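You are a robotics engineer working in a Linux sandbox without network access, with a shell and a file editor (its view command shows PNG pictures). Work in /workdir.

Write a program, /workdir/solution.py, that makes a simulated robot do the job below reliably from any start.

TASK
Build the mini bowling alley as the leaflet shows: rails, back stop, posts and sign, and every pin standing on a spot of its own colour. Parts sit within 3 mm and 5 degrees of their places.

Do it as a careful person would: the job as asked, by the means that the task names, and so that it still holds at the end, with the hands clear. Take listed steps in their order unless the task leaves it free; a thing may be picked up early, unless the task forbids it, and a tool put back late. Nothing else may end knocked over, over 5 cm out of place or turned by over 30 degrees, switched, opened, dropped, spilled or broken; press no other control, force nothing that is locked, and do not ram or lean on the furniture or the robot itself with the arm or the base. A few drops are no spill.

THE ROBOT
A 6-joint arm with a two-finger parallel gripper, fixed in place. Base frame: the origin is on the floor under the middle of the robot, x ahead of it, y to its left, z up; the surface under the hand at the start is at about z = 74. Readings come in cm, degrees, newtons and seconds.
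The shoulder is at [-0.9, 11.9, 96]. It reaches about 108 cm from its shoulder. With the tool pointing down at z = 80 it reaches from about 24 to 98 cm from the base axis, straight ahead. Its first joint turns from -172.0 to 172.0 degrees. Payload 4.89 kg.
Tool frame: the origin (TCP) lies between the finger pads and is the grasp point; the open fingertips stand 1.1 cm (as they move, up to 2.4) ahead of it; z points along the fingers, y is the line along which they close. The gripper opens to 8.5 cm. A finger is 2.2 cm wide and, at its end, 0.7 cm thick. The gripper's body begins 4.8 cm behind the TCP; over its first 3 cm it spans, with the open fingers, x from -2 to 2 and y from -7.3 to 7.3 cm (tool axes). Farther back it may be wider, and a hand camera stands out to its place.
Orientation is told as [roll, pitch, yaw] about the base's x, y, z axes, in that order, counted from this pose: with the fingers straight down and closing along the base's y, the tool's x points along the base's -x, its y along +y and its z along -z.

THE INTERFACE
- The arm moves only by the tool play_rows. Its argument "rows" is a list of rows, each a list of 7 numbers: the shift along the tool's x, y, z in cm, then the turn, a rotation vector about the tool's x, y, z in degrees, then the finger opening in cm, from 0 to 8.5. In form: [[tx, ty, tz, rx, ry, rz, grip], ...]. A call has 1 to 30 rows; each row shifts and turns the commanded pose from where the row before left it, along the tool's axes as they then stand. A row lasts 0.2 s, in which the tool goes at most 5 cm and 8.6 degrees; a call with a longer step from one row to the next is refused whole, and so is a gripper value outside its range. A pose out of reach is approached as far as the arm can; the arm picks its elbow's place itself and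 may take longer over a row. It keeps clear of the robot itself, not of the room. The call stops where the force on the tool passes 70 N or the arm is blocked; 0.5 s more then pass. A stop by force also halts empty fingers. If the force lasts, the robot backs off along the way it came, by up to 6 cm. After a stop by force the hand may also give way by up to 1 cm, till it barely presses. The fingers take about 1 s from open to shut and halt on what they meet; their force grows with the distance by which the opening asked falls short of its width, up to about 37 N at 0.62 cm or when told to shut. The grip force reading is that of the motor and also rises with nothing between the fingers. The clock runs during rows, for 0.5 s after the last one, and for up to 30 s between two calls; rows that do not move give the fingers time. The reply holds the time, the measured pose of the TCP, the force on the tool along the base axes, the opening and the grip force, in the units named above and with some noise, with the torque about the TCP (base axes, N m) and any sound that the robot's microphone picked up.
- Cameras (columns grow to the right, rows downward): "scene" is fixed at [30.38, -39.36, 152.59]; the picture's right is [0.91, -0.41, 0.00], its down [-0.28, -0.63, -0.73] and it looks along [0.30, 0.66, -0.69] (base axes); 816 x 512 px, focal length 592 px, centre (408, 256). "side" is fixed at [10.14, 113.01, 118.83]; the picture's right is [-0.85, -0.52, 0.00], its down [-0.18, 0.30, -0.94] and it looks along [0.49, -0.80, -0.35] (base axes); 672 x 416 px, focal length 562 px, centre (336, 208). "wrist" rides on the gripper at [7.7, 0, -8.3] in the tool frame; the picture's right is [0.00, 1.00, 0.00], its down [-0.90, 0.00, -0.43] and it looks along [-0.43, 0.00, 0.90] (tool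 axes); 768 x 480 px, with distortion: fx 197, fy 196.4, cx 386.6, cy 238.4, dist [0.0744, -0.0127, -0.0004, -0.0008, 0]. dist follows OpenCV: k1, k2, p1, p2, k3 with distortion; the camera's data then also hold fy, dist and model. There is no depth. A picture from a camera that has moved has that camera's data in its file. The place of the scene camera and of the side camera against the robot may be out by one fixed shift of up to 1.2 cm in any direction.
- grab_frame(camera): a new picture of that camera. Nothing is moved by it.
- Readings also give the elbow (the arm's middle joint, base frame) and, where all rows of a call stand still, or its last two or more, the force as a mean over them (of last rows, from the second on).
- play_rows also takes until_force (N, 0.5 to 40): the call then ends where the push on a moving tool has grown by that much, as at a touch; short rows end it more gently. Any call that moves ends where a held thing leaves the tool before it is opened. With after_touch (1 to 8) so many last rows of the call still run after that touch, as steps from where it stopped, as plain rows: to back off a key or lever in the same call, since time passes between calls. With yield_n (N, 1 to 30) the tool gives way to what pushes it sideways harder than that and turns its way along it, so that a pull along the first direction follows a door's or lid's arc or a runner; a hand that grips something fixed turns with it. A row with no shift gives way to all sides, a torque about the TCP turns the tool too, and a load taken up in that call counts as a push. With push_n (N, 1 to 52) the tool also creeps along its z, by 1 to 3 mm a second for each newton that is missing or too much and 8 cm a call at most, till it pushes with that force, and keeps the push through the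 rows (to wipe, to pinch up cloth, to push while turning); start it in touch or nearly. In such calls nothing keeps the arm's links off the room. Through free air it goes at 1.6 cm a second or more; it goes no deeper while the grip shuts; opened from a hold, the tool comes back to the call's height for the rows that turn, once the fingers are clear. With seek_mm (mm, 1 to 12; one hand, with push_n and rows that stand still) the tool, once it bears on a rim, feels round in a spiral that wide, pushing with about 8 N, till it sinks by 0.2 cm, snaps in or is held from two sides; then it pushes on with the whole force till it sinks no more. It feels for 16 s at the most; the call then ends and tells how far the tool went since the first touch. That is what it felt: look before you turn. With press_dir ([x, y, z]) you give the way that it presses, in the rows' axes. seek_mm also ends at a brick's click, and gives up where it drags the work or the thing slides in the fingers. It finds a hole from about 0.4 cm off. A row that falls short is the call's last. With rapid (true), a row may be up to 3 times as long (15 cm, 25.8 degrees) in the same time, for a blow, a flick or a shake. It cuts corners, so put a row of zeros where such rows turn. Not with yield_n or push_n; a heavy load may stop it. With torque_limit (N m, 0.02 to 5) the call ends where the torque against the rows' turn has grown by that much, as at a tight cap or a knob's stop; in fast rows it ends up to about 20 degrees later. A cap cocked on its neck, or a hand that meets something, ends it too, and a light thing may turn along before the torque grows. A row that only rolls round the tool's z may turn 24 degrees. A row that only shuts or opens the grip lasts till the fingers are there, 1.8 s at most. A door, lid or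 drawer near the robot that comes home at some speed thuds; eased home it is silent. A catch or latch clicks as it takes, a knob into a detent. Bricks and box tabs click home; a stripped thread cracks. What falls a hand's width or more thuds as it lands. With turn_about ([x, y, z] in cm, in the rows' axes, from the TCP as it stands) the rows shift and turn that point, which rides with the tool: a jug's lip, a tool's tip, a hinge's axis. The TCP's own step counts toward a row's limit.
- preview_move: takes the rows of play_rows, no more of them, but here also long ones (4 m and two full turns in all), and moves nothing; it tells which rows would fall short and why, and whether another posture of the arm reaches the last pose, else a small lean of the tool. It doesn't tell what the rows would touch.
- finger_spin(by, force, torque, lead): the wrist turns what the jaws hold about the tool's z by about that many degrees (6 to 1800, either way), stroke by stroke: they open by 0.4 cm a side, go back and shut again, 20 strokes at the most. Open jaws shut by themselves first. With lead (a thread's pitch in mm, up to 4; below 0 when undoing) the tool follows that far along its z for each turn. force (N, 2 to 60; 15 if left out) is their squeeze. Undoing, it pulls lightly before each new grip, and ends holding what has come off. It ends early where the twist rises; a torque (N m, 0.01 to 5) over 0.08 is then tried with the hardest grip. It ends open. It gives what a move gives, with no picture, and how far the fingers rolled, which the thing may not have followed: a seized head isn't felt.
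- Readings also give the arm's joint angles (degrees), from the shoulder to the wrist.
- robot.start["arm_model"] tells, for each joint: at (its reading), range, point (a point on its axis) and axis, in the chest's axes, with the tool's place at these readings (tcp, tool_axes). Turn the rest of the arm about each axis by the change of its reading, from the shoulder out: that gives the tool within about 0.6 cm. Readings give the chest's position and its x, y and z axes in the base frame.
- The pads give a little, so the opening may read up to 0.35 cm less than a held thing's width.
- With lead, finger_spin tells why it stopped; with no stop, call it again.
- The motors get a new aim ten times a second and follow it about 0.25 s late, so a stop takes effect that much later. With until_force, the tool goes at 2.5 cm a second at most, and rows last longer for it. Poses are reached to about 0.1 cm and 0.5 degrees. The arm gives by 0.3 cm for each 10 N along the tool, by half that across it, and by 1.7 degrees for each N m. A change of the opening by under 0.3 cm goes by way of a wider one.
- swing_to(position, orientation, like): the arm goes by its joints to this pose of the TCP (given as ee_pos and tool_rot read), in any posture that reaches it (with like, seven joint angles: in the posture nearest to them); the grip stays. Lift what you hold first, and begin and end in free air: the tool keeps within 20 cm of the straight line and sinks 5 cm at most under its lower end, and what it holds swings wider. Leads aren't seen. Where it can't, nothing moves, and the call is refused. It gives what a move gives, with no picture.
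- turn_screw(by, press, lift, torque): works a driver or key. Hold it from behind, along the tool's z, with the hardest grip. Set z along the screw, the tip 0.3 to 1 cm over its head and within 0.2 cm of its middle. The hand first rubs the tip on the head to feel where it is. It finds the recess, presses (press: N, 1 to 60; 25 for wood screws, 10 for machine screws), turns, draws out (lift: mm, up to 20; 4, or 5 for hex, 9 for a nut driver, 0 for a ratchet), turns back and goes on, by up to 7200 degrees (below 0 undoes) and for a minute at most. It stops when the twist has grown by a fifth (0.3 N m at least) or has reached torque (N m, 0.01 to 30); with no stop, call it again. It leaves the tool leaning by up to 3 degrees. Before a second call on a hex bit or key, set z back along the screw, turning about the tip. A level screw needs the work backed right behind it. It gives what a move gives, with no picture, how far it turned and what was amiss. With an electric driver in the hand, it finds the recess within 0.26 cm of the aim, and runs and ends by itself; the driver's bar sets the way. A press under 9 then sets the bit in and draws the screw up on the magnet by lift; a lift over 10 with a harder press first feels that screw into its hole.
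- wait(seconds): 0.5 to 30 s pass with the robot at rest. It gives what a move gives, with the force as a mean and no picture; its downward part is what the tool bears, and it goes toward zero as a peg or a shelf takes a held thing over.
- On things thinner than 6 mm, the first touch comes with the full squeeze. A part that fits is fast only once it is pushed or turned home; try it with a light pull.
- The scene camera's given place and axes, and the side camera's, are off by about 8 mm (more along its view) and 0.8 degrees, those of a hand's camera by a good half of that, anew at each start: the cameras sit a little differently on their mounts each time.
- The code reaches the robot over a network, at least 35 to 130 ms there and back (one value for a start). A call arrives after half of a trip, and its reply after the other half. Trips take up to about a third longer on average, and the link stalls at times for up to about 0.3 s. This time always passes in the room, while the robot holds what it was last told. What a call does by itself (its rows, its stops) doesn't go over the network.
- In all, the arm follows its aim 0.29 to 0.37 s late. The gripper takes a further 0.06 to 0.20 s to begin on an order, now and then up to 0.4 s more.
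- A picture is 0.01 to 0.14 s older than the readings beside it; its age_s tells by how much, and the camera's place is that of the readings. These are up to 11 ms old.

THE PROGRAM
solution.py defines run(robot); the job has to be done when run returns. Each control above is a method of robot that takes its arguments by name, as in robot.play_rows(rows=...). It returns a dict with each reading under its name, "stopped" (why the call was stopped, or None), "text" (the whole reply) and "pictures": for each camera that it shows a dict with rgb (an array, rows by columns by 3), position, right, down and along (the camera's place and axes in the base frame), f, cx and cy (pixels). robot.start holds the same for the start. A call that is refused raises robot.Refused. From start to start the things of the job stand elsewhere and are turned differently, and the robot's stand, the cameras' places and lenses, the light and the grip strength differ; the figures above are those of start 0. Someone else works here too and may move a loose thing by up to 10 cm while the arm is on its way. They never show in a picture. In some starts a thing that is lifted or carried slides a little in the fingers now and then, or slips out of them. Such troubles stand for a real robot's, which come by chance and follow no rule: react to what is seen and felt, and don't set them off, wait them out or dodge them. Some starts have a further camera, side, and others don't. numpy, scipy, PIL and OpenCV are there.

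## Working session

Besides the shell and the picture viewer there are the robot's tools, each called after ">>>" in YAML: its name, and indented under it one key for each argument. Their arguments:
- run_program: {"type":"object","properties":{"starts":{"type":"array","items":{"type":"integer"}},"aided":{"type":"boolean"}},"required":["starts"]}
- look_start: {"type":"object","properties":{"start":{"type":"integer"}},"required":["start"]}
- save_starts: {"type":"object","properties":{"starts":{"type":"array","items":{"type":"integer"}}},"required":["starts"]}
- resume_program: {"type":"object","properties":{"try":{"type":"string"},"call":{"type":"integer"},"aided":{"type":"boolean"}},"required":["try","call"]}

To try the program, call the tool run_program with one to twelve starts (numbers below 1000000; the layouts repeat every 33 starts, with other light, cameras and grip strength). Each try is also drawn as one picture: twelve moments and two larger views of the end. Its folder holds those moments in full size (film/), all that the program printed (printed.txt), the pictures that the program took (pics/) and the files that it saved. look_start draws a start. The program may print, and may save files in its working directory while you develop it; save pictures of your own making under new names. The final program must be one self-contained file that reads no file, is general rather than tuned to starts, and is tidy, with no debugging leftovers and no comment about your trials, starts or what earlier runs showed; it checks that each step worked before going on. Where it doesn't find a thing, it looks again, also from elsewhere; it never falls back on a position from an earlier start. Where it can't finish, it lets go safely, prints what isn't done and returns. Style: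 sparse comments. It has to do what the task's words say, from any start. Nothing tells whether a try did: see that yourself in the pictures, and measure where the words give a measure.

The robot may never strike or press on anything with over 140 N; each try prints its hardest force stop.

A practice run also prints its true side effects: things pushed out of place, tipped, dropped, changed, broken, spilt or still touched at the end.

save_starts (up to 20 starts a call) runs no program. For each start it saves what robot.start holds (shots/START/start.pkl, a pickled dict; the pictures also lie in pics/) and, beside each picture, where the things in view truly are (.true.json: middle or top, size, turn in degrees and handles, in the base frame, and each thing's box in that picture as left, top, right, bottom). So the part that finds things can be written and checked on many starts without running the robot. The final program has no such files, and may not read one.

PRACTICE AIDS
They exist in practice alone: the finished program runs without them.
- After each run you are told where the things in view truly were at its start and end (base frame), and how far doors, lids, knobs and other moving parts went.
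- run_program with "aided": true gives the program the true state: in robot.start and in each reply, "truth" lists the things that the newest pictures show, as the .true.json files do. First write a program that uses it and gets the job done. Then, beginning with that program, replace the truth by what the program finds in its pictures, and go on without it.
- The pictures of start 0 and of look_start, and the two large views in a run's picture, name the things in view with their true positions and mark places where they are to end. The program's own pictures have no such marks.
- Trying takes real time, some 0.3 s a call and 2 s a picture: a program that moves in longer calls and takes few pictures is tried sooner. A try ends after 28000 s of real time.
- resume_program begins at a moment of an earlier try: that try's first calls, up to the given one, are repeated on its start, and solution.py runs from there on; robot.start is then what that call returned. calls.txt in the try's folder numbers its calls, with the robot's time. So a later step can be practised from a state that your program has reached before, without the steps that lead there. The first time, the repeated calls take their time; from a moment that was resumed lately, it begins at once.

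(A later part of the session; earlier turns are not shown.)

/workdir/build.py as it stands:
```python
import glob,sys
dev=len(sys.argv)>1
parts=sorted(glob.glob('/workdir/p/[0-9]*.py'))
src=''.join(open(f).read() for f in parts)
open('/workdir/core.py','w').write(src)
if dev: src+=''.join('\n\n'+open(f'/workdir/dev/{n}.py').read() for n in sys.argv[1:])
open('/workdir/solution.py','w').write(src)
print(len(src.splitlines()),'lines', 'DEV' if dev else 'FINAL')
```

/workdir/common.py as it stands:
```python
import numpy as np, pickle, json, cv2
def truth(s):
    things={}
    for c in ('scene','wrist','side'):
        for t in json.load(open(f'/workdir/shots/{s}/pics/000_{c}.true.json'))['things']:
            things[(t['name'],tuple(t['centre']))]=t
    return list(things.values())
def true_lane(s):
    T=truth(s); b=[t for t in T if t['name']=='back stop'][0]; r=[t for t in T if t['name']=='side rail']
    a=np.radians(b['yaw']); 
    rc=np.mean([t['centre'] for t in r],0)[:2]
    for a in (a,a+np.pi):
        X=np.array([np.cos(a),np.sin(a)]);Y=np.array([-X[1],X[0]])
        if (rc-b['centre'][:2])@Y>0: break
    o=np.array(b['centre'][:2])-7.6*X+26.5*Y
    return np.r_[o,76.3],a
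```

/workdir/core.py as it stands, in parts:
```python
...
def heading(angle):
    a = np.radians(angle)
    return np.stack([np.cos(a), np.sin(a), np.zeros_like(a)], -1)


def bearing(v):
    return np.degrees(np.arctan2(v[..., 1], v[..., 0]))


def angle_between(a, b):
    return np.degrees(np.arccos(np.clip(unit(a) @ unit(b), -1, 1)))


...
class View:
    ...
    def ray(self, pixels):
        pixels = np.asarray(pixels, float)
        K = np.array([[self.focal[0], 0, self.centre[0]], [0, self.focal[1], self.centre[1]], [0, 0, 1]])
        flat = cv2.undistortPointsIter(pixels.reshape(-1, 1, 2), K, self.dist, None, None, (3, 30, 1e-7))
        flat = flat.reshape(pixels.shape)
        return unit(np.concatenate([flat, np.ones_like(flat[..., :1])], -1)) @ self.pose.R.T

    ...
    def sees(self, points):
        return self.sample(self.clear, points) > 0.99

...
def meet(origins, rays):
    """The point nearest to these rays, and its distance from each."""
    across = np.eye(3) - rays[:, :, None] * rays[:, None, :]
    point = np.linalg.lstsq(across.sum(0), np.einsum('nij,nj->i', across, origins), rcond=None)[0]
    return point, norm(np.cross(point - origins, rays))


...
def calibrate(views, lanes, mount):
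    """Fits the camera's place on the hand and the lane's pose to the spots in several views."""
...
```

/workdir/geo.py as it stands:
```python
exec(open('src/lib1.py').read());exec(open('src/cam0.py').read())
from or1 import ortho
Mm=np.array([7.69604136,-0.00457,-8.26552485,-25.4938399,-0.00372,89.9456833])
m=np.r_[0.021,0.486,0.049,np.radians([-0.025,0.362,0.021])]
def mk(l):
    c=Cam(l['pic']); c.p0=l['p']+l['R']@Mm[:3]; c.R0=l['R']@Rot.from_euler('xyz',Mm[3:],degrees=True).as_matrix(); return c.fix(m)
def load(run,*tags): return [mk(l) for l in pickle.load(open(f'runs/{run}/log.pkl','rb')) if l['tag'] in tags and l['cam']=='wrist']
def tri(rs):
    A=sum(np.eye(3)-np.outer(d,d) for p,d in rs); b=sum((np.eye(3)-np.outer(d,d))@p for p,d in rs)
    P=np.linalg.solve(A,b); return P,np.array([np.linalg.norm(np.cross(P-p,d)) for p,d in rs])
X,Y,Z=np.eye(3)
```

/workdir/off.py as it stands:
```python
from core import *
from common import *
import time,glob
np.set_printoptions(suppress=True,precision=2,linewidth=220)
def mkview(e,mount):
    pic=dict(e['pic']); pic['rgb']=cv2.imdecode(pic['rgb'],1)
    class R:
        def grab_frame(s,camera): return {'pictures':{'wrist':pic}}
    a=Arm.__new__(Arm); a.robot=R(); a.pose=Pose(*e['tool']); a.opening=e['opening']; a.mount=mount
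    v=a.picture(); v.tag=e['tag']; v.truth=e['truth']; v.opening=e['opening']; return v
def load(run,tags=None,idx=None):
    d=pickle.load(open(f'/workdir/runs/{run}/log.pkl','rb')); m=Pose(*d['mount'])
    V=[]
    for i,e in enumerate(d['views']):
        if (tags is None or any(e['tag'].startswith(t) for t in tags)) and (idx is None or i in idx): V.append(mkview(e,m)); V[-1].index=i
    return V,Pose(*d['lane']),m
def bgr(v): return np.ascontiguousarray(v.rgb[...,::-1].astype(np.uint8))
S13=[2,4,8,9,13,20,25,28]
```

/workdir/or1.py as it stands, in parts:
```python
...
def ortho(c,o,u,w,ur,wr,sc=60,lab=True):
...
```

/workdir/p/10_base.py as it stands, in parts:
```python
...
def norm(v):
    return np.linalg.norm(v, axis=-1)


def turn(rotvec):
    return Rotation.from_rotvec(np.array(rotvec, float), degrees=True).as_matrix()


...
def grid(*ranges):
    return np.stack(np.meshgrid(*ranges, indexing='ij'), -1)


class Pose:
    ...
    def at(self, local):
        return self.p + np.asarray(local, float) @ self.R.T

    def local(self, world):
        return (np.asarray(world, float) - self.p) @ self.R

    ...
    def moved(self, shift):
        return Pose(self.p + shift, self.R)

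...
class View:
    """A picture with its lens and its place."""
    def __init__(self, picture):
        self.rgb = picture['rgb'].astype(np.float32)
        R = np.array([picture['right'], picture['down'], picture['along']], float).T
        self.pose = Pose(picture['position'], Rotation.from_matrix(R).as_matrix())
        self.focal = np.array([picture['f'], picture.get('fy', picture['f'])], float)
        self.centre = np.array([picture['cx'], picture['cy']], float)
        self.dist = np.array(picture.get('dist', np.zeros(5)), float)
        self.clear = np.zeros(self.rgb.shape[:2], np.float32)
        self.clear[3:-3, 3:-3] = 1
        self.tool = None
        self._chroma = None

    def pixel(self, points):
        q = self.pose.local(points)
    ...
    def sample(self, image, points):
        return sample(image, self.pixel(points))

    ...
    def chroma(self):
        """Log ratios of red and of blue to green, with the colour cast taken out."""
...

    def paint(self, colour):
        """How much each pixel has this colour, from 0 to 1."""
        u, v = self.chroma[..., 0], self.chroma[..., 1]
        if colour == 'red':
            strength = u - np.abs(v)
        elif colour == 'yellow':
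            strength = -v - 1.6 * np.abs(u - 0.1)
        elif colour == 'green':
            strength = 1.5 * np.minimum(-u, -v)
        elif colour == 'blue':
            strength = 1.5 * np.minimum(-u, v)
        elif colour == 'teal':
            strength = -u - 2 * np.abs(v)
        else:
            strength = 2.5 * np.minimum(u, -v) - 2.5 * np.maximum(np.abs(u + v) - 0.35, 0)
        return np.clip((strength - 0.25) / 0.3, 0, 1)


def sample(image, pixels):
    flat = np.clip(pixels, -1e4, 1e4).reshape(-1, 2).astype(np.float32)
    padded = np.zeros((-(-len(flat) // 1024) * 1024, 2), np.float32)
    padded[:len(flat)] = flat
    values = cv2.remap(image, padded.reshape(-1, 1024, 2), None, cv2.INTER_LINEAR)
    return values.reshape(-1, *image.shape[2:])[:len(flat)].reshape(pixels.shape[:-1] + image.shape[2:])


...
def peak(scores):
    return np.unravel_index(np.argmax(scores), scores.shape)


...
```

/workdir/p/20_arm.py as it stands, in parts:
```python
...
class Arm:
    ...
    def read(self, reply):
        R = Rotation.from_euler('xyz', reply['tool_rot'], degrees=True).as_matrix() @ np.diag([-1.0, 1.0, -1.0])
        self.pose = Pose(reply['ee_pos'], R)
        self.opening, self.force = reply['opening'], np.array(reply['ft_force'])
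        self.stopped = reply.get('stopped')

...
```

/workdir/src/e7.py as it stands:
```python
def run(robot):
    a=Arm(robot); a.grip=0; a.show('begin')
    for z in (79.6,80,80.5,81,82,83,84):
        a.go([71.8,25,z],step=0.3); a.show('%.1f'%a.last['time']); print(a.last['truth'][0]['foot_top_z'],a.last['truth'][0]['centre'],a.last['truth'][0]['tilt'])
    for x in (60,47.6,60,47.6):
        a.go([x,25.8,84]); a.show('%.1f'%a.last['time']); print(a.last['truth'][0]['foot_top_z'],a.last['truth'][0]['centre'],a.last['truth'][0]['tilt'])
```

View /workdir/v/a.png

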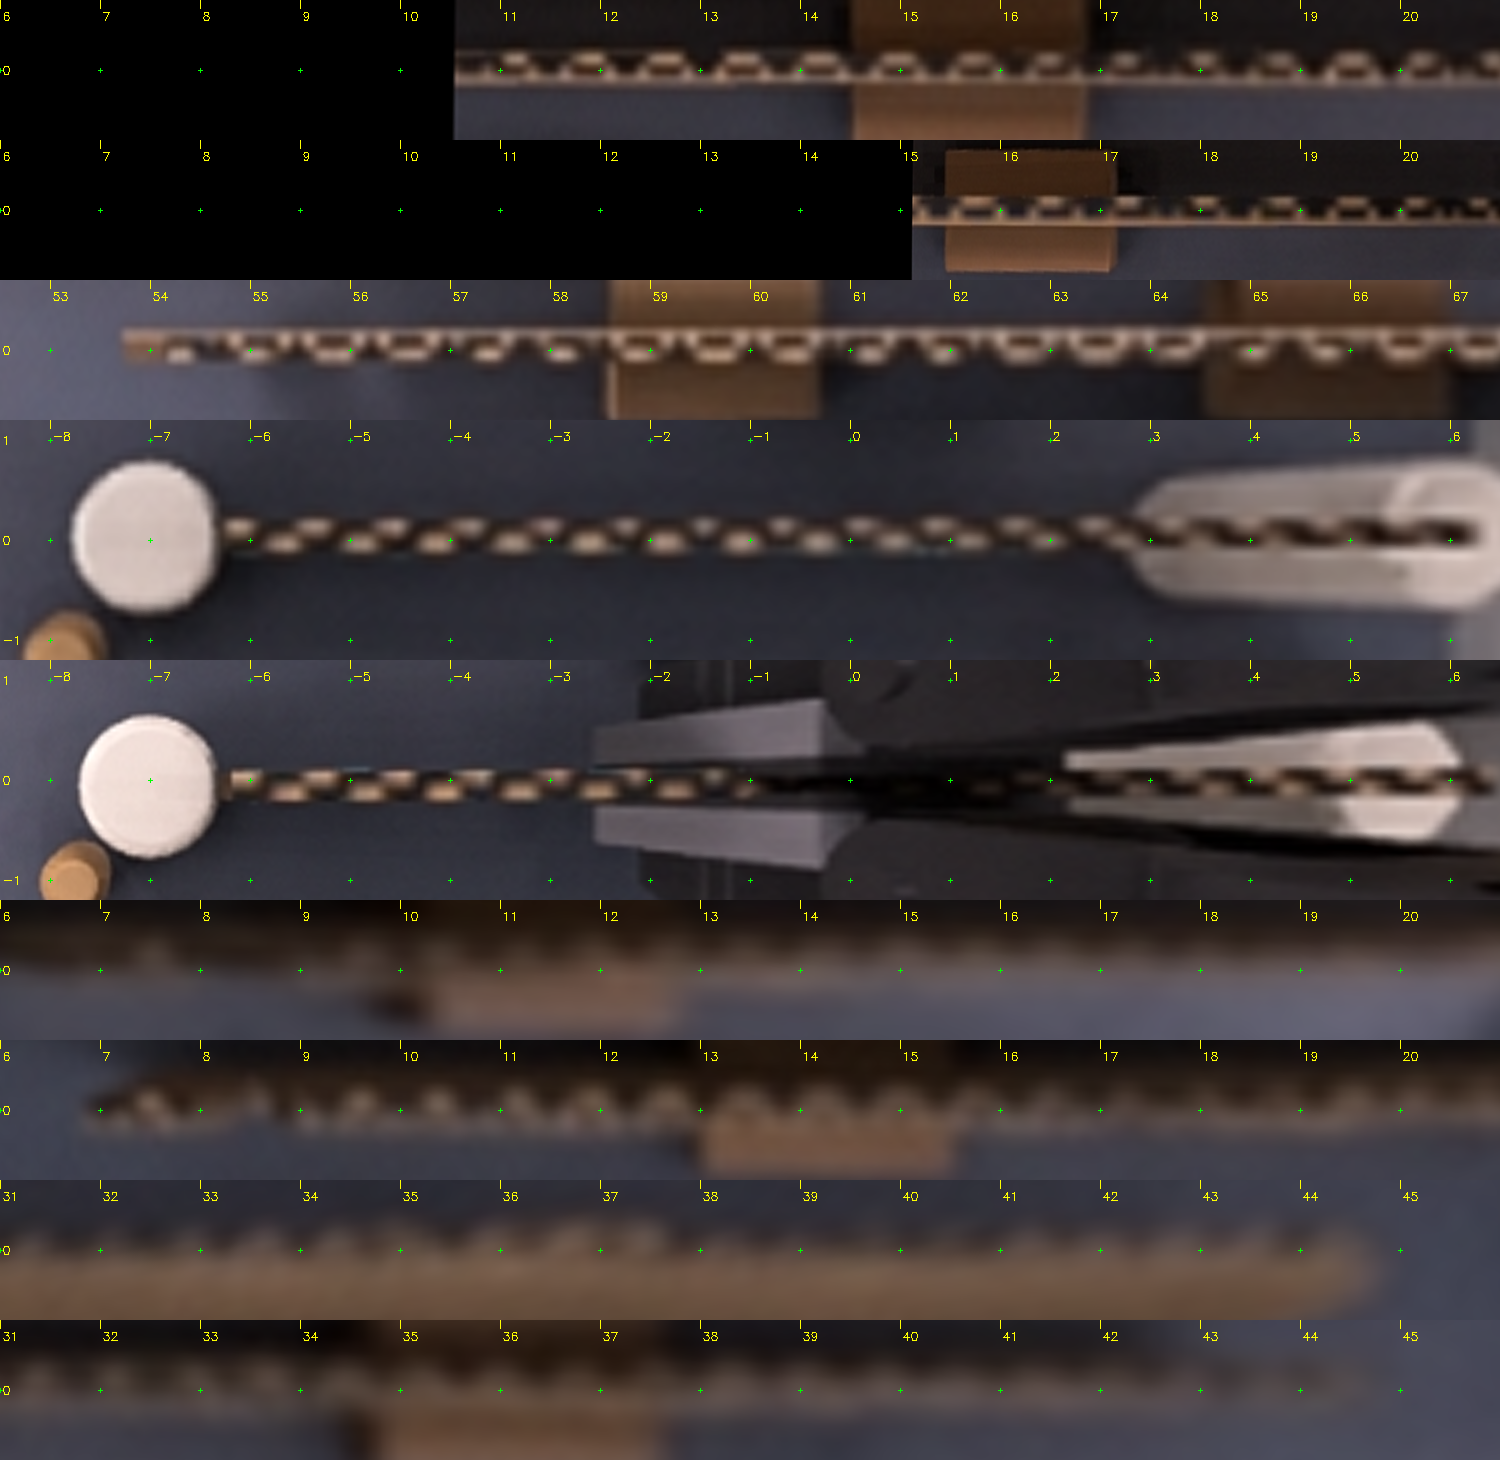

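```bash
cd /workdir && python - <<'EOF'
s=open('p/10_base.py').read()
old=s[s.index("    def paint(self, colour):"):s.index("def sample(image, pixels):")]
new='''    def strength(self, colour):
        """How strongly each pixel has this colour: about 1 on the paint itself, about 0 or less elsewhere."""
        u, v = self.chroma[..., 0], self.chroma[..., 1]
        if colour == 'red':
            return u - np.abs(v)
        if colour == 'yellow':
            return -v - 1.6 * np.abs(u - 0.1)
        if colour == 'green':
            return 1.5 * np.minimum(-u, -v)
        if colour == 'blue':
            return 1.5 * np.minimum(-u, v)
        if colour == 'teal':
            return -u - 2 * np.abs(v)
        return 2.5 * np.minimum(u, -v) - 2.5 * np.maximum(np.abs(u + v) - 0.3, 0)

    def paint(self, colour):
        if colour not in self._paints:
            self._paints[colour] = np.clip((self.strength(colour) - 0.25) / 0.3, 0, 1)
        return self._paints[colour]

    def speckle(self):
        """Marks fine two-way texture, such as the flutes in a cardboard edge."""
        corners = np.sqrt(np.abs(cv2.cornerMinEigenVal(cv2.GaussianBlur(np.log(self.rgb[..., 0] + 12), (0, 0), 0.5), 5)))
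        floor = 2 * np.median(corners)
        return np.clip((corners - floor) / (floor + 0.03), 0, 1)

    def straight_map(self):
        """For each pixel of a picture without distortion, its place in this one."""
        rows, columns = self.clear.shape
        flat = (grid(np.arange(rows), np.arange(columns))[..., ::-1] - self.centre) / self.focal
        return self.pixel(self.pose.at(np.dstack([flat, np.ones((rows, columns))]))).astype(np.float32)


class Volume:
    """The mean, over the views that see it, of some picture's value at each cell over a patch of the table."""
    CELL = 0.4

    def __init__(self, views, value, frame, size, weight=lambda view: view.clear):
        self.frame = frame.moved(-frame.R @ [size[0] / 2, size[1] / 2, 0] - frame.p[2] * Z)
        self.shape = tuple(int(side / self.CELL) for side in size)
        straight = views[0].straight_map()
        self.images = [(view, cv2.remap(np.dstack([value(view) * weight(view), weight(view)]), straight, None,
                                        cv2.INTER_LINEAR)) for view in views]
        self.levels = {}

    def level(self, z):
        key = int(round(z / self.CELL))
        if key not in self.levels:
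            total = np.zeros(self.shape + (2,), np.float32)
            for view, image in self.images:
                H = view.pose.R.T @ np.c_[self.frame.y * self.CELL, self.frame.x * self.CELL,
                                          self.frame.at(key * self.CELL * Z) - view.pose.p]
                if view.pose.p[2] > z + 3:
                    H[:2] = H[:2] * view.focal[:, None] + view.centre[:, None] * H[2]
                    total += cv2.warpPerspective(image, H, self.shape[::-1], flags=cv2.INTER_LINEAR | cv2.WARP_INVERSE_MAP)
            self.levels[key] = total[..., 0] / np.maximum(total[..., 1], 2.5)
        return self.levels[key]

    def place(self, cells, z):
        cells = np.asarray(cells, float) * self.CELL
        return self.frame.at(np.concatenate([cells, np.full(cells.shape[:-1] + (1,), z)], -1))

    def search(self, points, weights, angles, heights):
        """Where the weighted points of a model score best, as (score, the model's pose)."""
        pad = int(norm(points[:, :2]).max() / self.CELL) + 2
        padded, best = {}, (-np.inf, None)
        for height in heights:
            keys = np.round((points[:, 2] + height) / self.CELL).astype(int)
            padded.update({key: np.pad(self.level(key * self.CELL), pad) for key in set(keys) - set(padded)})
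            for angle in angles:
                R = turn(angle * Z)
                score = np.zeros(self.shape, np.float32)
                for (i, j), key, weight in zip(np.round(points @ R[:2].T / self.CELL).astype(int) + pad, keys, weights):
                    score += np.float32(weight) * padded[key][i:i + self.shape[0], j:j + self.shape[1]]
                if score.max() > best[0]:
                    best = score.max(), Pose(self.place(peak(score), height), self.frame.R @ R)
        return best

    def erase(self, points, radius):
        """Empties the cells near these points."""
        for key, level in self.levels.items():
            for x, y, z in self.frame.local(points) / self.CELL:
                left = (radius / self.CELL) ** 2 - (z - key) ** 2
                if left > 0:
                    cv2.circle(level, (int(round(y)), int(round(x))), int(round(np.sqrt(left))), 0, -1)


'''
s=s.replace(old,new).replace("        self._chroma = None\n\n","        self._chroma, self._paints = None, {}\n\n")
open('p/10_base.py','w').write(s)
EOF
python build.py >/dev/null; cat > t5.py <<'EOF'
from off import *
ims=[]
for s in (2,9,25):
    V,lane,m=load(f'013_start{s}'); m,lane=calibrate(V,[lane]*len(V),m); V=V[7:]
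    t=time.time(); vol=Volume(V,View.speckle,lane,(96,124))
    A=np.array([vol.level(z) for z in np.arange(77.6,100,0.4)]); print(time.time()-t)
    mx=A.max(0); z=A.argmax(0)
    im=cv2.applyColorMap((z*255/len(A)).astype(np.uint8),cv2.COLORMAP_JET)*np.clip((mx[...,None]-0.4)/0.5,0,1)
    w=Volume(V,lambda v:v.paint('wood'),lane,(96,124)); W=np.mean([w.level(z) for z in np.arange(83,88,0.8)],0)
    te=Volume(V,lambda v:v.paint('teal'),lane,(96,124)); T=np.max([te.level(z) for z in np.arange(74.4,80,0.8)],0)
    ims.append(np.hstack([im,np.dstack([T,T,W])*255]))
cv2.imwrite('v/a.png',cv2.resize(np.vstack(ims).astype(np.uint8),None,fx=2,fy=2,interpolation=0))
EOF
python t5.py
```

```text
5.4698405265808105
5.822489023208618
4.398299217224121
```

View /workdir/v/a.png

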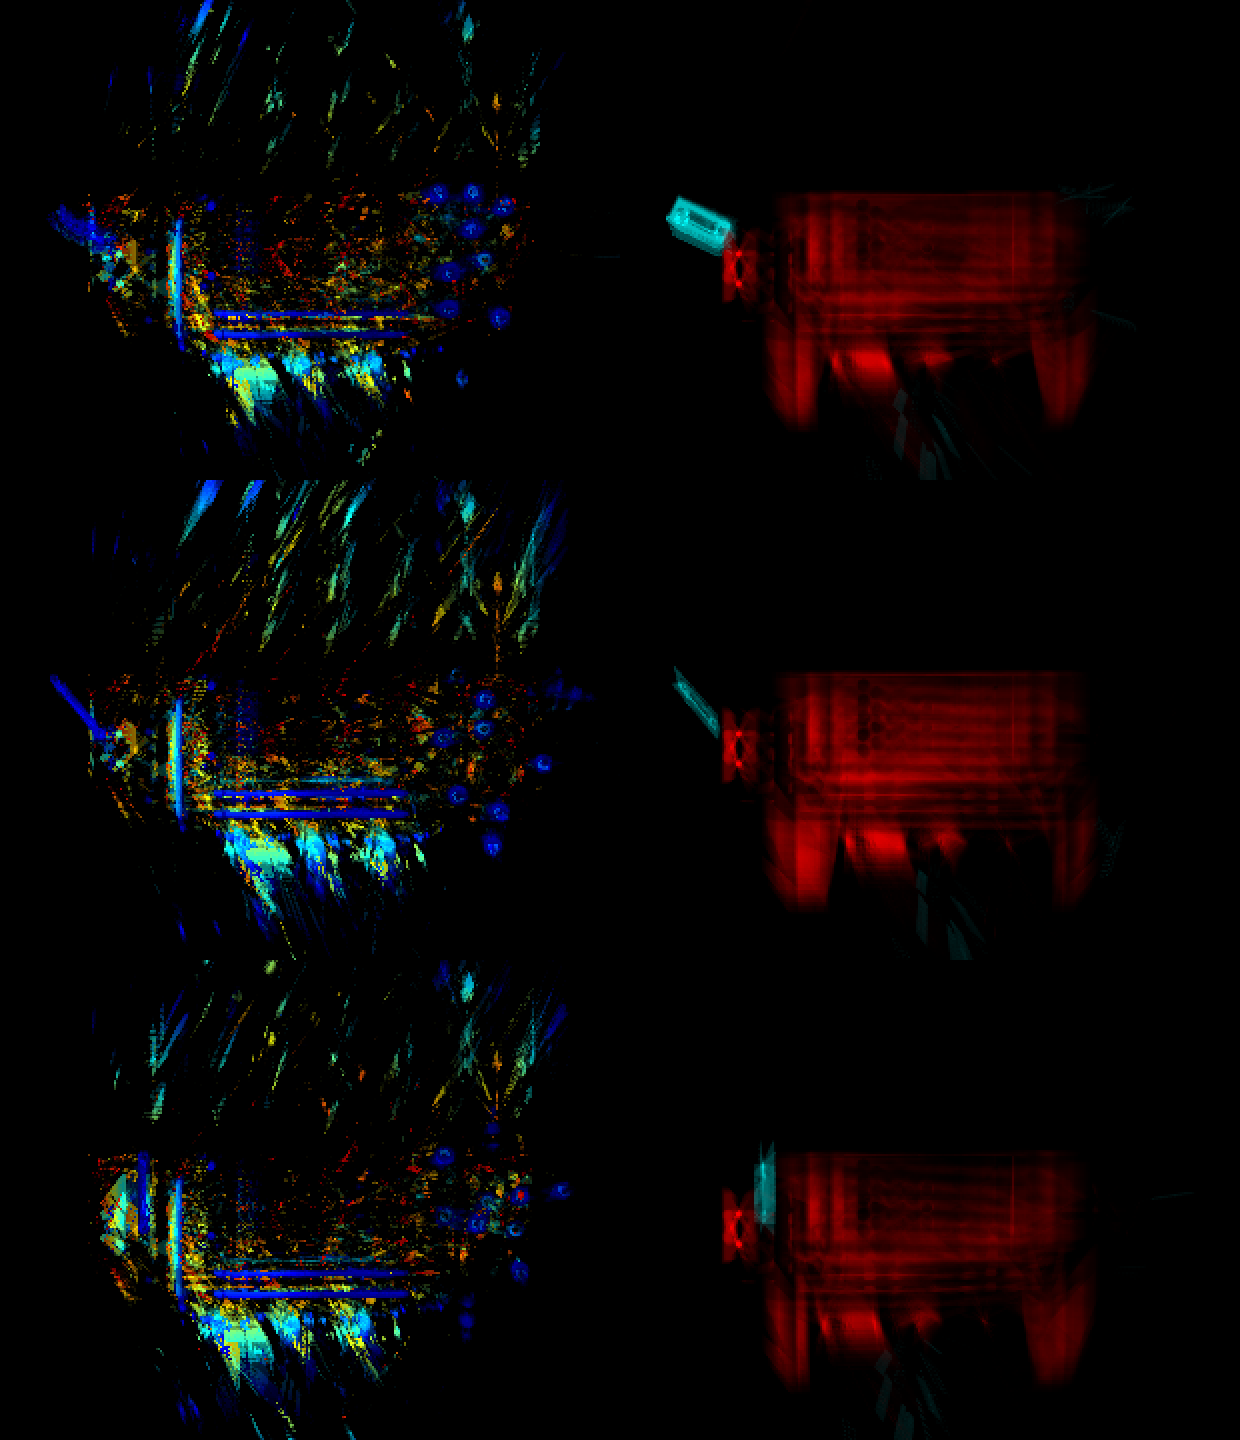

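```bash
cd /workdir && cat > t6.py <<'EOF'
from off import *
def rail_top(s): return np.interp(s,[-19.2,-6.7,2.9,19.2],[6.1,6.1,3.1,3.1])
def edge_model(half,top):
    s=np.linspace(-half+0.5,half-0.5,16); on=np.c_[s,0*s,top(s)]
    off=np.r_[on[::3]+1.6*Y,on[1::3]-1.6*Y]
    ends=np.array([(e*(half+d),0,top(np.array([e*half]))[0]) for e in(-1,1) for d in (0.9,1.8)])
    return np.r_[on,off,ends],np.r_[np.full(16,1/16),np.full(len(off),-0.7/len(off)),np.full(4,-1/16)]
def leaflet(V):
    sift=cv2.SIFT_create(600); F=[]
    for v in V:
        k,d=sift.detectAndCompute(cv2.cvtColor(v.rgb,cv2.COLOR_RGB2GRAY).astype(np.uint8),(v.clear*255).astype(np.uint8))
        if len(k)>5: F.append((v.pose.p,v.ray([q.pt for q in k]),d))
    P=[]
    for (a,ra,da),(b,rb,db) in itertools.combinations(F,2):
        if norm(a-b)>22: continue
        for m,n in cv2.BFMatcher().knnMatch(da,db,k=2):
            r=np.array([ra[m.queryIdx],rb[m.trainIdx]])
            if m.distance<0.8*n.distance and angle_between(*r)>8:
                p,miss=meet(np.array([a,b]),r)
                if miss[0]<0.08 and (p-a)@r[0]>5: P.append(p)
    return np.array(P)
ims=[]
for s in S13:
    V,lane,m=load(f'013_start{s}'); m,lane=calibrate(V,[lane]*len(V),m); V=V[7:]
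    T=truth(s); t=time.time(); vol=Volume(V,View.speckle,lane,(80,116)); print('==',s)
    def rep(name,sc,p):
        e=min([t for t in T if name in t['name']],key=lambda t:norm(np.array(t['centre'][:2])-p.p[:2]))
        print('  %s %.2f'%(name,sc),np.r_[p.p[:2]-e['centre'][:2],p.p[2]-e['foot_top_z'][0]],'yaw %.1f'%((bearing(p.x)-e['yaw']+90)%180-90),'%.1fs'%(time.time()-t))
    for i in range(3):
        P,W=edge_model(19.2,rail_top); sc,p=vol.search(P,W,np.arange(0,360,2),np.arange(74.4,76.5,0.4)); rep('rail',sc,p)
        ss=np.arange(-19.2,19.3,0.4)
        if i<2: vol.erase(p.at(np.c_[ss,0*ss,rail_top(ss)]),1.5)
    for i in range(2):
        P,W=edge_model(11.4,lambda s:8.2+0*s); sc,p=vol.search(P,W,np.arange(0,180,3),np.arange(74.4,76.5,0.4)); rep('back',sc,p)
        ss=np.arange(-11.4,11.5,0.4); vol.erase(p.at(np.c_[ss,0*ss,8.2+0*ss]),2)
    te=Volume(V,lambda v:v.paint('teal'),lane,(80,116))
    face=grid(np.linspace(-5.5,5.5,6),[0],[0.5,2.7,4.6]).reshape(-1,3)
    side=np.r_[face[::2]+2*Y,face[1::2]-2*Y]
    sc,p=te.search(np.r_[face,side],np.r_[np.full(18,1/18),np.full(18,-0.5/18)],np.arange(0,180,4),[74,74.9]); rep('sign',sc,p)
    flat=grid(np.linspace(-5.5,5.5,6),[-2,-1.5,1.5,2],[0.8]).reshape(-1,3)
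    sc,p=te.search(flat,np.full(24,1/24),np.arange(0,180,4),[74,74.9]); rep('sign',sc,p)
    w=Volume(V,lambda v:v.paint('wood'),lane,(80,116))
    ax=np.c_[np.zeros((4,2)),[7,9,11,12.8]]; ring=np.concatenate([ax+1.3*h for h in heading(np.arange(0,360,45))])
    for i in range(3):
        sc,p=w.search(np.r_[ax,ring,[[0,0,15]]],np.r_[np.full(4,1/4),np.full(32,-0.8/32),-0.2],[0],[74.9,76.3]); rep('post',sc,p)
        w.erase(p.at(np.c_[np.zeros((30,2)),np.linspace(0,15,30)]),1.0)
    P=leaflet(V); Q=lane.local(P); print('  leaflet',len(P),(Q[:,2]>7).sum(),'%.1fs'%(time.time()-t))
    im=np.zeros((200,500,3),np.uint8)
    for q in Q: cv2.circle(im,(int(60+q[0]*3),int(170-q[2]*3)),1,(255,255,255)); cv2.circle(im,(int(350+q[1]*3),int(170-q[2]*3)),1,(0,255,255))
    ims.append(im)
cv2.imwrite('v/a.png',np.vstack([np.hstack(ims[i:i+2]) for i in (0,2,4,6)]))
EOF
python t6.py
```

```text
== 2
  rail 0.68 [ 0.18 -0.38  0.  ] yaw 0.0 4.8s
  rail 0.61 [ 0.37  0.42 -0.4 ] yaw 0.0 7.4s
  rail 0.37 [ -1.6  -25.99   1.2 ] yaw -88.0 9.3s
  back 0.82 [-0.8  -0.29  0.  ] yaw 0.0 10.1s
  back 0.36 [ 7.18 23.32  1.2 ] yaw 87.0 10.6s
  sign 0.53 [2.21 0.1  0.1 ] yaw 0.0 12.0s
  sign 0.67 [0.21 0.1  1.  ] yaw -4.0 12.2s
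  post 0.73 [-0.19  0.11 -0.  ] yaw -90.0 13.6s
  post 0.70 [-0.19 -0.29 -0.  ] yaw -90.0 13.6s
  post 0.64 [ 0.21  0.51 -0.  ] yaw -90.0 13.6s
  leaflet 1140 394 18.9s
== 4
  rail 0.82 [ 0.44 -0.16  0.  ] yaw -0.0 5.7s
  rail 0.78 [ 0.33 -0.27  0.  ] yaw -0.0 9.1s
  rail 0.40 [ 11.08 -55.14  -0.4 ] yaw 76.0 12.6s
  back 0.87 [-0.37 -0.81  0.4 ] yaw -0.0 14.0s
  back 0.47 [-21.3   27.48   1.2 ] yaw 90.0 15.2s
  sign 0.49 [-0.12  0.3   0.9 ] yaw -1.0 16.9s
  sign 0.20 [ 0.73 -1.68  0.9 ] yaw -1.0 17.3s
  post 0.70 [-0.18 -0.12 -0.  ] yaw 90.0 18.9s
  post 0.68 [ 0.04  0.2  -0.  ] yaw 90.0 18.9s
  post 0.64 [-0.24 -1.21  1.4 ] yaw 90.0 18.9s
  leaflet 955 313 23.0s
== 8
  rail 0.78 [ 0.2  -0.41  0.  ] yaw 0.0 5.3s
  rail 0.68 [ 0.   -0.42  0.  ] yaw 0.0 8.9s
  rail 0.33 [ -8.39 -26.02  -0.8 ] yaw -90.0 12.3s
  back 0.64 [ 0.01 -0.32  0.4 ] yaw 0.0 13.6s
  back 0.38 [ 7.2  36.48 -0.8 ] yaw -90.0 14.7s
  sign 0.22 [ 0.11  0.58 -0.9 ] yaw -1.0 16.4s
  sign 0.15 [ 0.91  1.78 -0.9 ] yaw -5.0 16.8s
  post 0.67 [-0.18  0.08  0.  ] yaw -90.0 18.4s
  post 0.67 [-0.18  0.08  0.  ] yaw -90.0 18.4s
  post 0.43 [-0.98 -0.72  1.4 ] yaw -90.0 18.4s
  leaflet 1348 487 23.9s
== 9
  rail 0.85 [ 0.2  -0.38  0.  ] yaw 0.0 5.8s
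  rail 0.79 [-0.   -0.38  0.  ] yaw 0.0 9.0s
  rail 0.41 [-11.99 -43.19   0.  ] yaw -56.0 12.7s
  back 0.87 [-0.4  -0.29  0.4 ] yaw 0.0 14.2s
  back 0.48 [ 4.39 32.11  1.2 ] yaw -90.0 15.1s
  sign 0.25 [ 0.21 -0.29  1.  ] yaw -4.0 16.7s
  sign 0.10 [0.61 0.11 0.1 ] yaw -24.0 17.1s
  post 0.73 [-0.19  0.11  0.  ] yaw -90.0 18.4s
  post 0.72 [-0.19  0.11  0.  ] yaw -90.0 18.4s
  post 0.45 [0.61 0.51 0.  ] yaw -90.0 18.4s
  leaflet 1007 281 22.9s
== 13
  rail 0.84 [ 0.01 -0.62 -0.4 ] yaw -0.0 4.0s
  rail 0.81 [-0.17 -0.45  0.  ] yaw -0.0 7.0s
  rail 0.47 [-0.28 -0.34  1.2 ] yaw -0.0 9.7s
  back 0.88 [-0.26 -0.19  0.  ] yaw -0.0 10.6s
  back 0.41 [21.81 11.68  1.2 ] yaw 87.0 11.3s
  sign 0.38 [-0.13 -0.03  0.  ] yaw 1.0 12.4s
  sign 0.18 [-1.54 -1.44  0.  ] yaw 1.0 12.7s
  post 0.71 [0.47 0.24 0.  ] yaw 90.0 13.7s
  post 0.66 [0.15 0.47 0.  ] yaw 90.0 13.7s
  post 0.66 [-0.38  0.53  0.  ] yaw 90.0 13.7s
  leaflet 984 419 17.2s
== 20
  rail 0.78 [ 0.17 -0.4   0.  ] yaw 0.1 4.2s
  rail 0.73 [-0.03 -0.41  0.  ] yaw 0.1 6.8s
  rail 0.40 [ -1.6  -26.01   1.2 ] yaw -87.9 9.4s
  back 0.72 [-0.4  -0.31  0.  ] yaw 0.1 10.3s
  back 0.41 [ 7.17 22.49  1.2 ] yaw 87.1 10.9s
  sign 0.30 [-0.19 -0.12 -0.  ] yaw 0.1 11.9s
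  sign 0.20 [-1.8   1.07 -0.9 ] yaw -3.9 12.1s
  post 0.70 [-0.19  0.08 -0.  ] yaw -89.9 13.1s
  post 0.69 [-0.19 -0.31 -0.  ] yaw -89.9 13.1s
  post 0.63 [ 0.21  0.49 -0.  ] yaw -89.9 13.1s
  leaflet 1240 398 16.2s
== 25
  rail 0.82 [ 0.2  -0.41  0.  ] yaw -0.0 4.1s
  rail 0.77 [-0.   -0.41  0.  ] yaw -0.0 6.6s
  rail 0.41 [ -1.62 -26.01   1.2 ] yaw -88.0 8.8s
  back 0.73 [-0.02 -0.31  0.  ] yaw -0.0 10.3s
  back 0.42 [-6.82 -6.3   1.2 ] yaw 3.0 11.6s
  sign 0.27 [-0.02  0.4  -0.9 ] yaw -1.0 13.3s
  sign 0.14 [ 0.38 -0.   -0.9 ] yaw -1.0 13.6s
  post 0.69 [ 0.18  0.1  -0.  ] yaw 90.0 14.9s
  post 0.68 [-0.22  0.09 -0.  ] yaw 90.0 14.9s
  post 0.47 [-1.02 -0.71  1.4 ] yaw 90.0 14.9s
  leaflet 1081 397 20.5s
== 28
  rail 0.80 [-0.02 -0.41  0.  ] yaw 0.0 4.5s
  rail 0.79 [ 0.18 -0.41  0.  ] yaw 0.0 8.2s
  rail 0.36 [ -8.8  -26.02   1.2 ] yaw -88.0 11.5s
  back 0.68 [-0.   -0.31  0.  ] yaw 0.0 12.9s
  back 0.53 [ 4.37 32.49  1.2 ] yaw -90.0 13.8s
  sign 0.32 [ 0.1   0.17 -0.  ] yaw -1.0 15.3s
  sign 0.35 [-1.5   0.57 -0.  ] yaw 3.0 15.6s
  post 0.70 [-0.19  0.08 -0.  ] yaw -90.0 17.1s
  post 0.68 [-0.19  0.09 -0.  ] yaw -90.0 17.1s
  post 0.47 [-0.99 -0.71  1.4 ] yaw -90.0 17.1s
  leaflet 928 376 21.8s
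```

View /workdir/v/a.png

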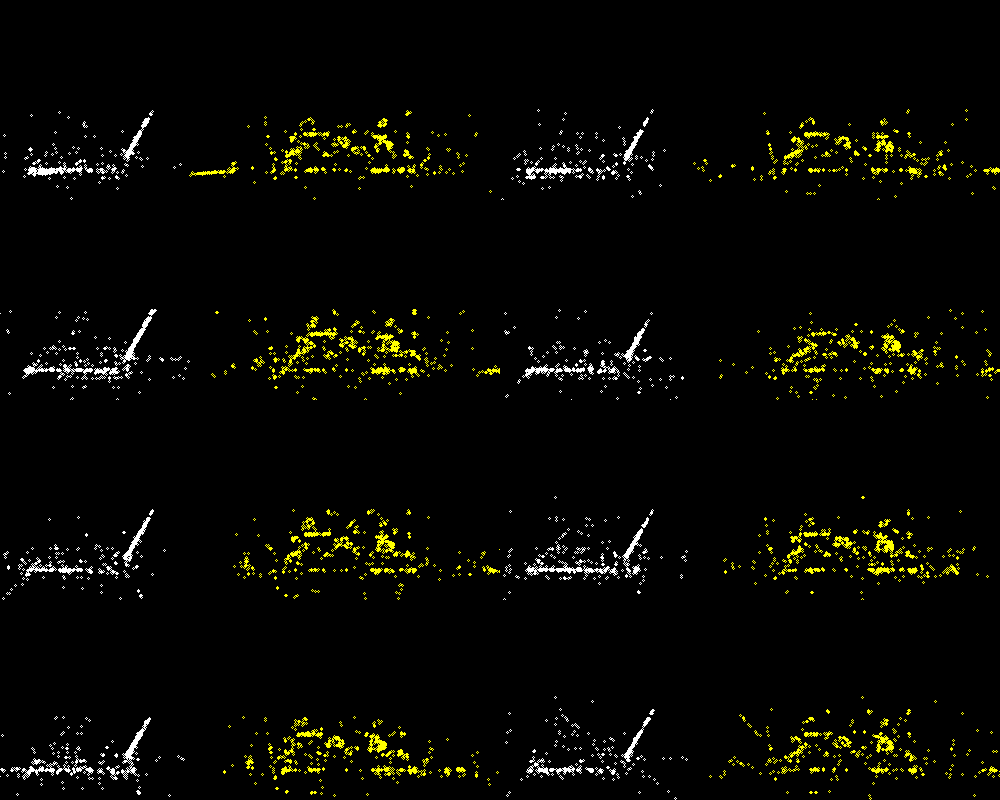

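```bash
cd /workdir && cat > t7.py <<'EOF'
from geo import *
L=[l for l in pickle.load(open('runs/009_start0/log.pkl','rb')) if l['cam']=='wrist']
ims=[]
for l in L:
    if l['tag']=='pin_side':
        c=mk(l); T=[t for t in l['rep']['truth'] if 'pin' in t['name']]
        T.sort(key=lambda t:np.linalg.norm(np.array(t['centre'])-c.p)); print(c.p,[(t['name'],t['centre']) for t in T[:3]])
        for t in T[:2]:
            o=np.array(t['centre']); o[2]=t['foot_top_z'][0]; d=o-c.p; d[2]=0; d/=np.linalg.norm(d)
            ims.append(ortho(c,o,np.cross(d,Z),Z,(-2,2),(-1.5,10),50))
import off
for s,name in ((8,'yellow'),(9,'yellow'),(13,'green')):
    V,lane,m=off.load(f'013_start{s}'); m,lane=off.calibrate(V,[lane]*len(V),m)
    t=[t for t in off.truth(s) if name in t['name'] and t['tilt']>45][0]; o=np.array(t['centre'])
    v=min([v for v in V if v.sees(o)],key=lambda v:np.linalg.norm(v.pose.p-o)); print(t,v.pose.p)
    class W:
        def sample(s,P): return cv2.remap(v.rgb,v.pixel(P).astype(np.float32),None,cv2.INTER_CUBIC).clip(0,255).astype(np.uint8)
    a=off.heading(t['yaw']+90.)
    ims.append(ortho(W(),o,np.cross(a,Z),a,(-2,2),(-5.75,5.75),50))
cv2.imwrite('v/a.png',np.hstack([i[:575] for i in ims]))
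EOF
python t7.py
```

```text
[28.94 53.41 86.91] [('red bottle pin', [48.0, 53.3, 79.1]), ('blue bottle pin', [41.3, 69.2, 78.2]), ('yellow bottle pin', [55.8, 65.5, 79.1])]
[33.06 53.24 85.99] [('red bottle pin', [48.0, 53.3, 79.1]), ('blue bottle pin', [41.3, 69.2, 78.2]), ('yellow bottle pin', [55.8, 65.5, 79.1])]
{'name': 'yellow bottle pin', 'centre': [70.2, 73.3, 75.5], 'size': [3.0, 2.9, 8.5], 'yaw': 177.0, 'tilt': 90, 'foot_top_z': [73.5, 77.4], 'box': [221, 212, 232, 225]} [ 70.65  68.08 104.4 ]
{'name': 'yellow bottle pin', 'centre': [48.7, 63.8, 75.5], 'size': [3.0, 2.9, 8.5], 'yaw': -143.0, 'tilt': 90, 'foot_top_z': [73.4, 77.5], 'box': [132, 174, 170, 187]} [ 49.44  60.97 104.3 ]
{'name': 'green bottle pin', 'centre': [73.1, -24.6, 75.5], 'size': [3.0, 2.9, 8.5], 'yaw': 131.0, 'tilt': 90, 'foot_top_z': [73.4, 77.6], 'box': [233, 341, 283, 394]} [ 71.92 -28.24 104.4 ]
```

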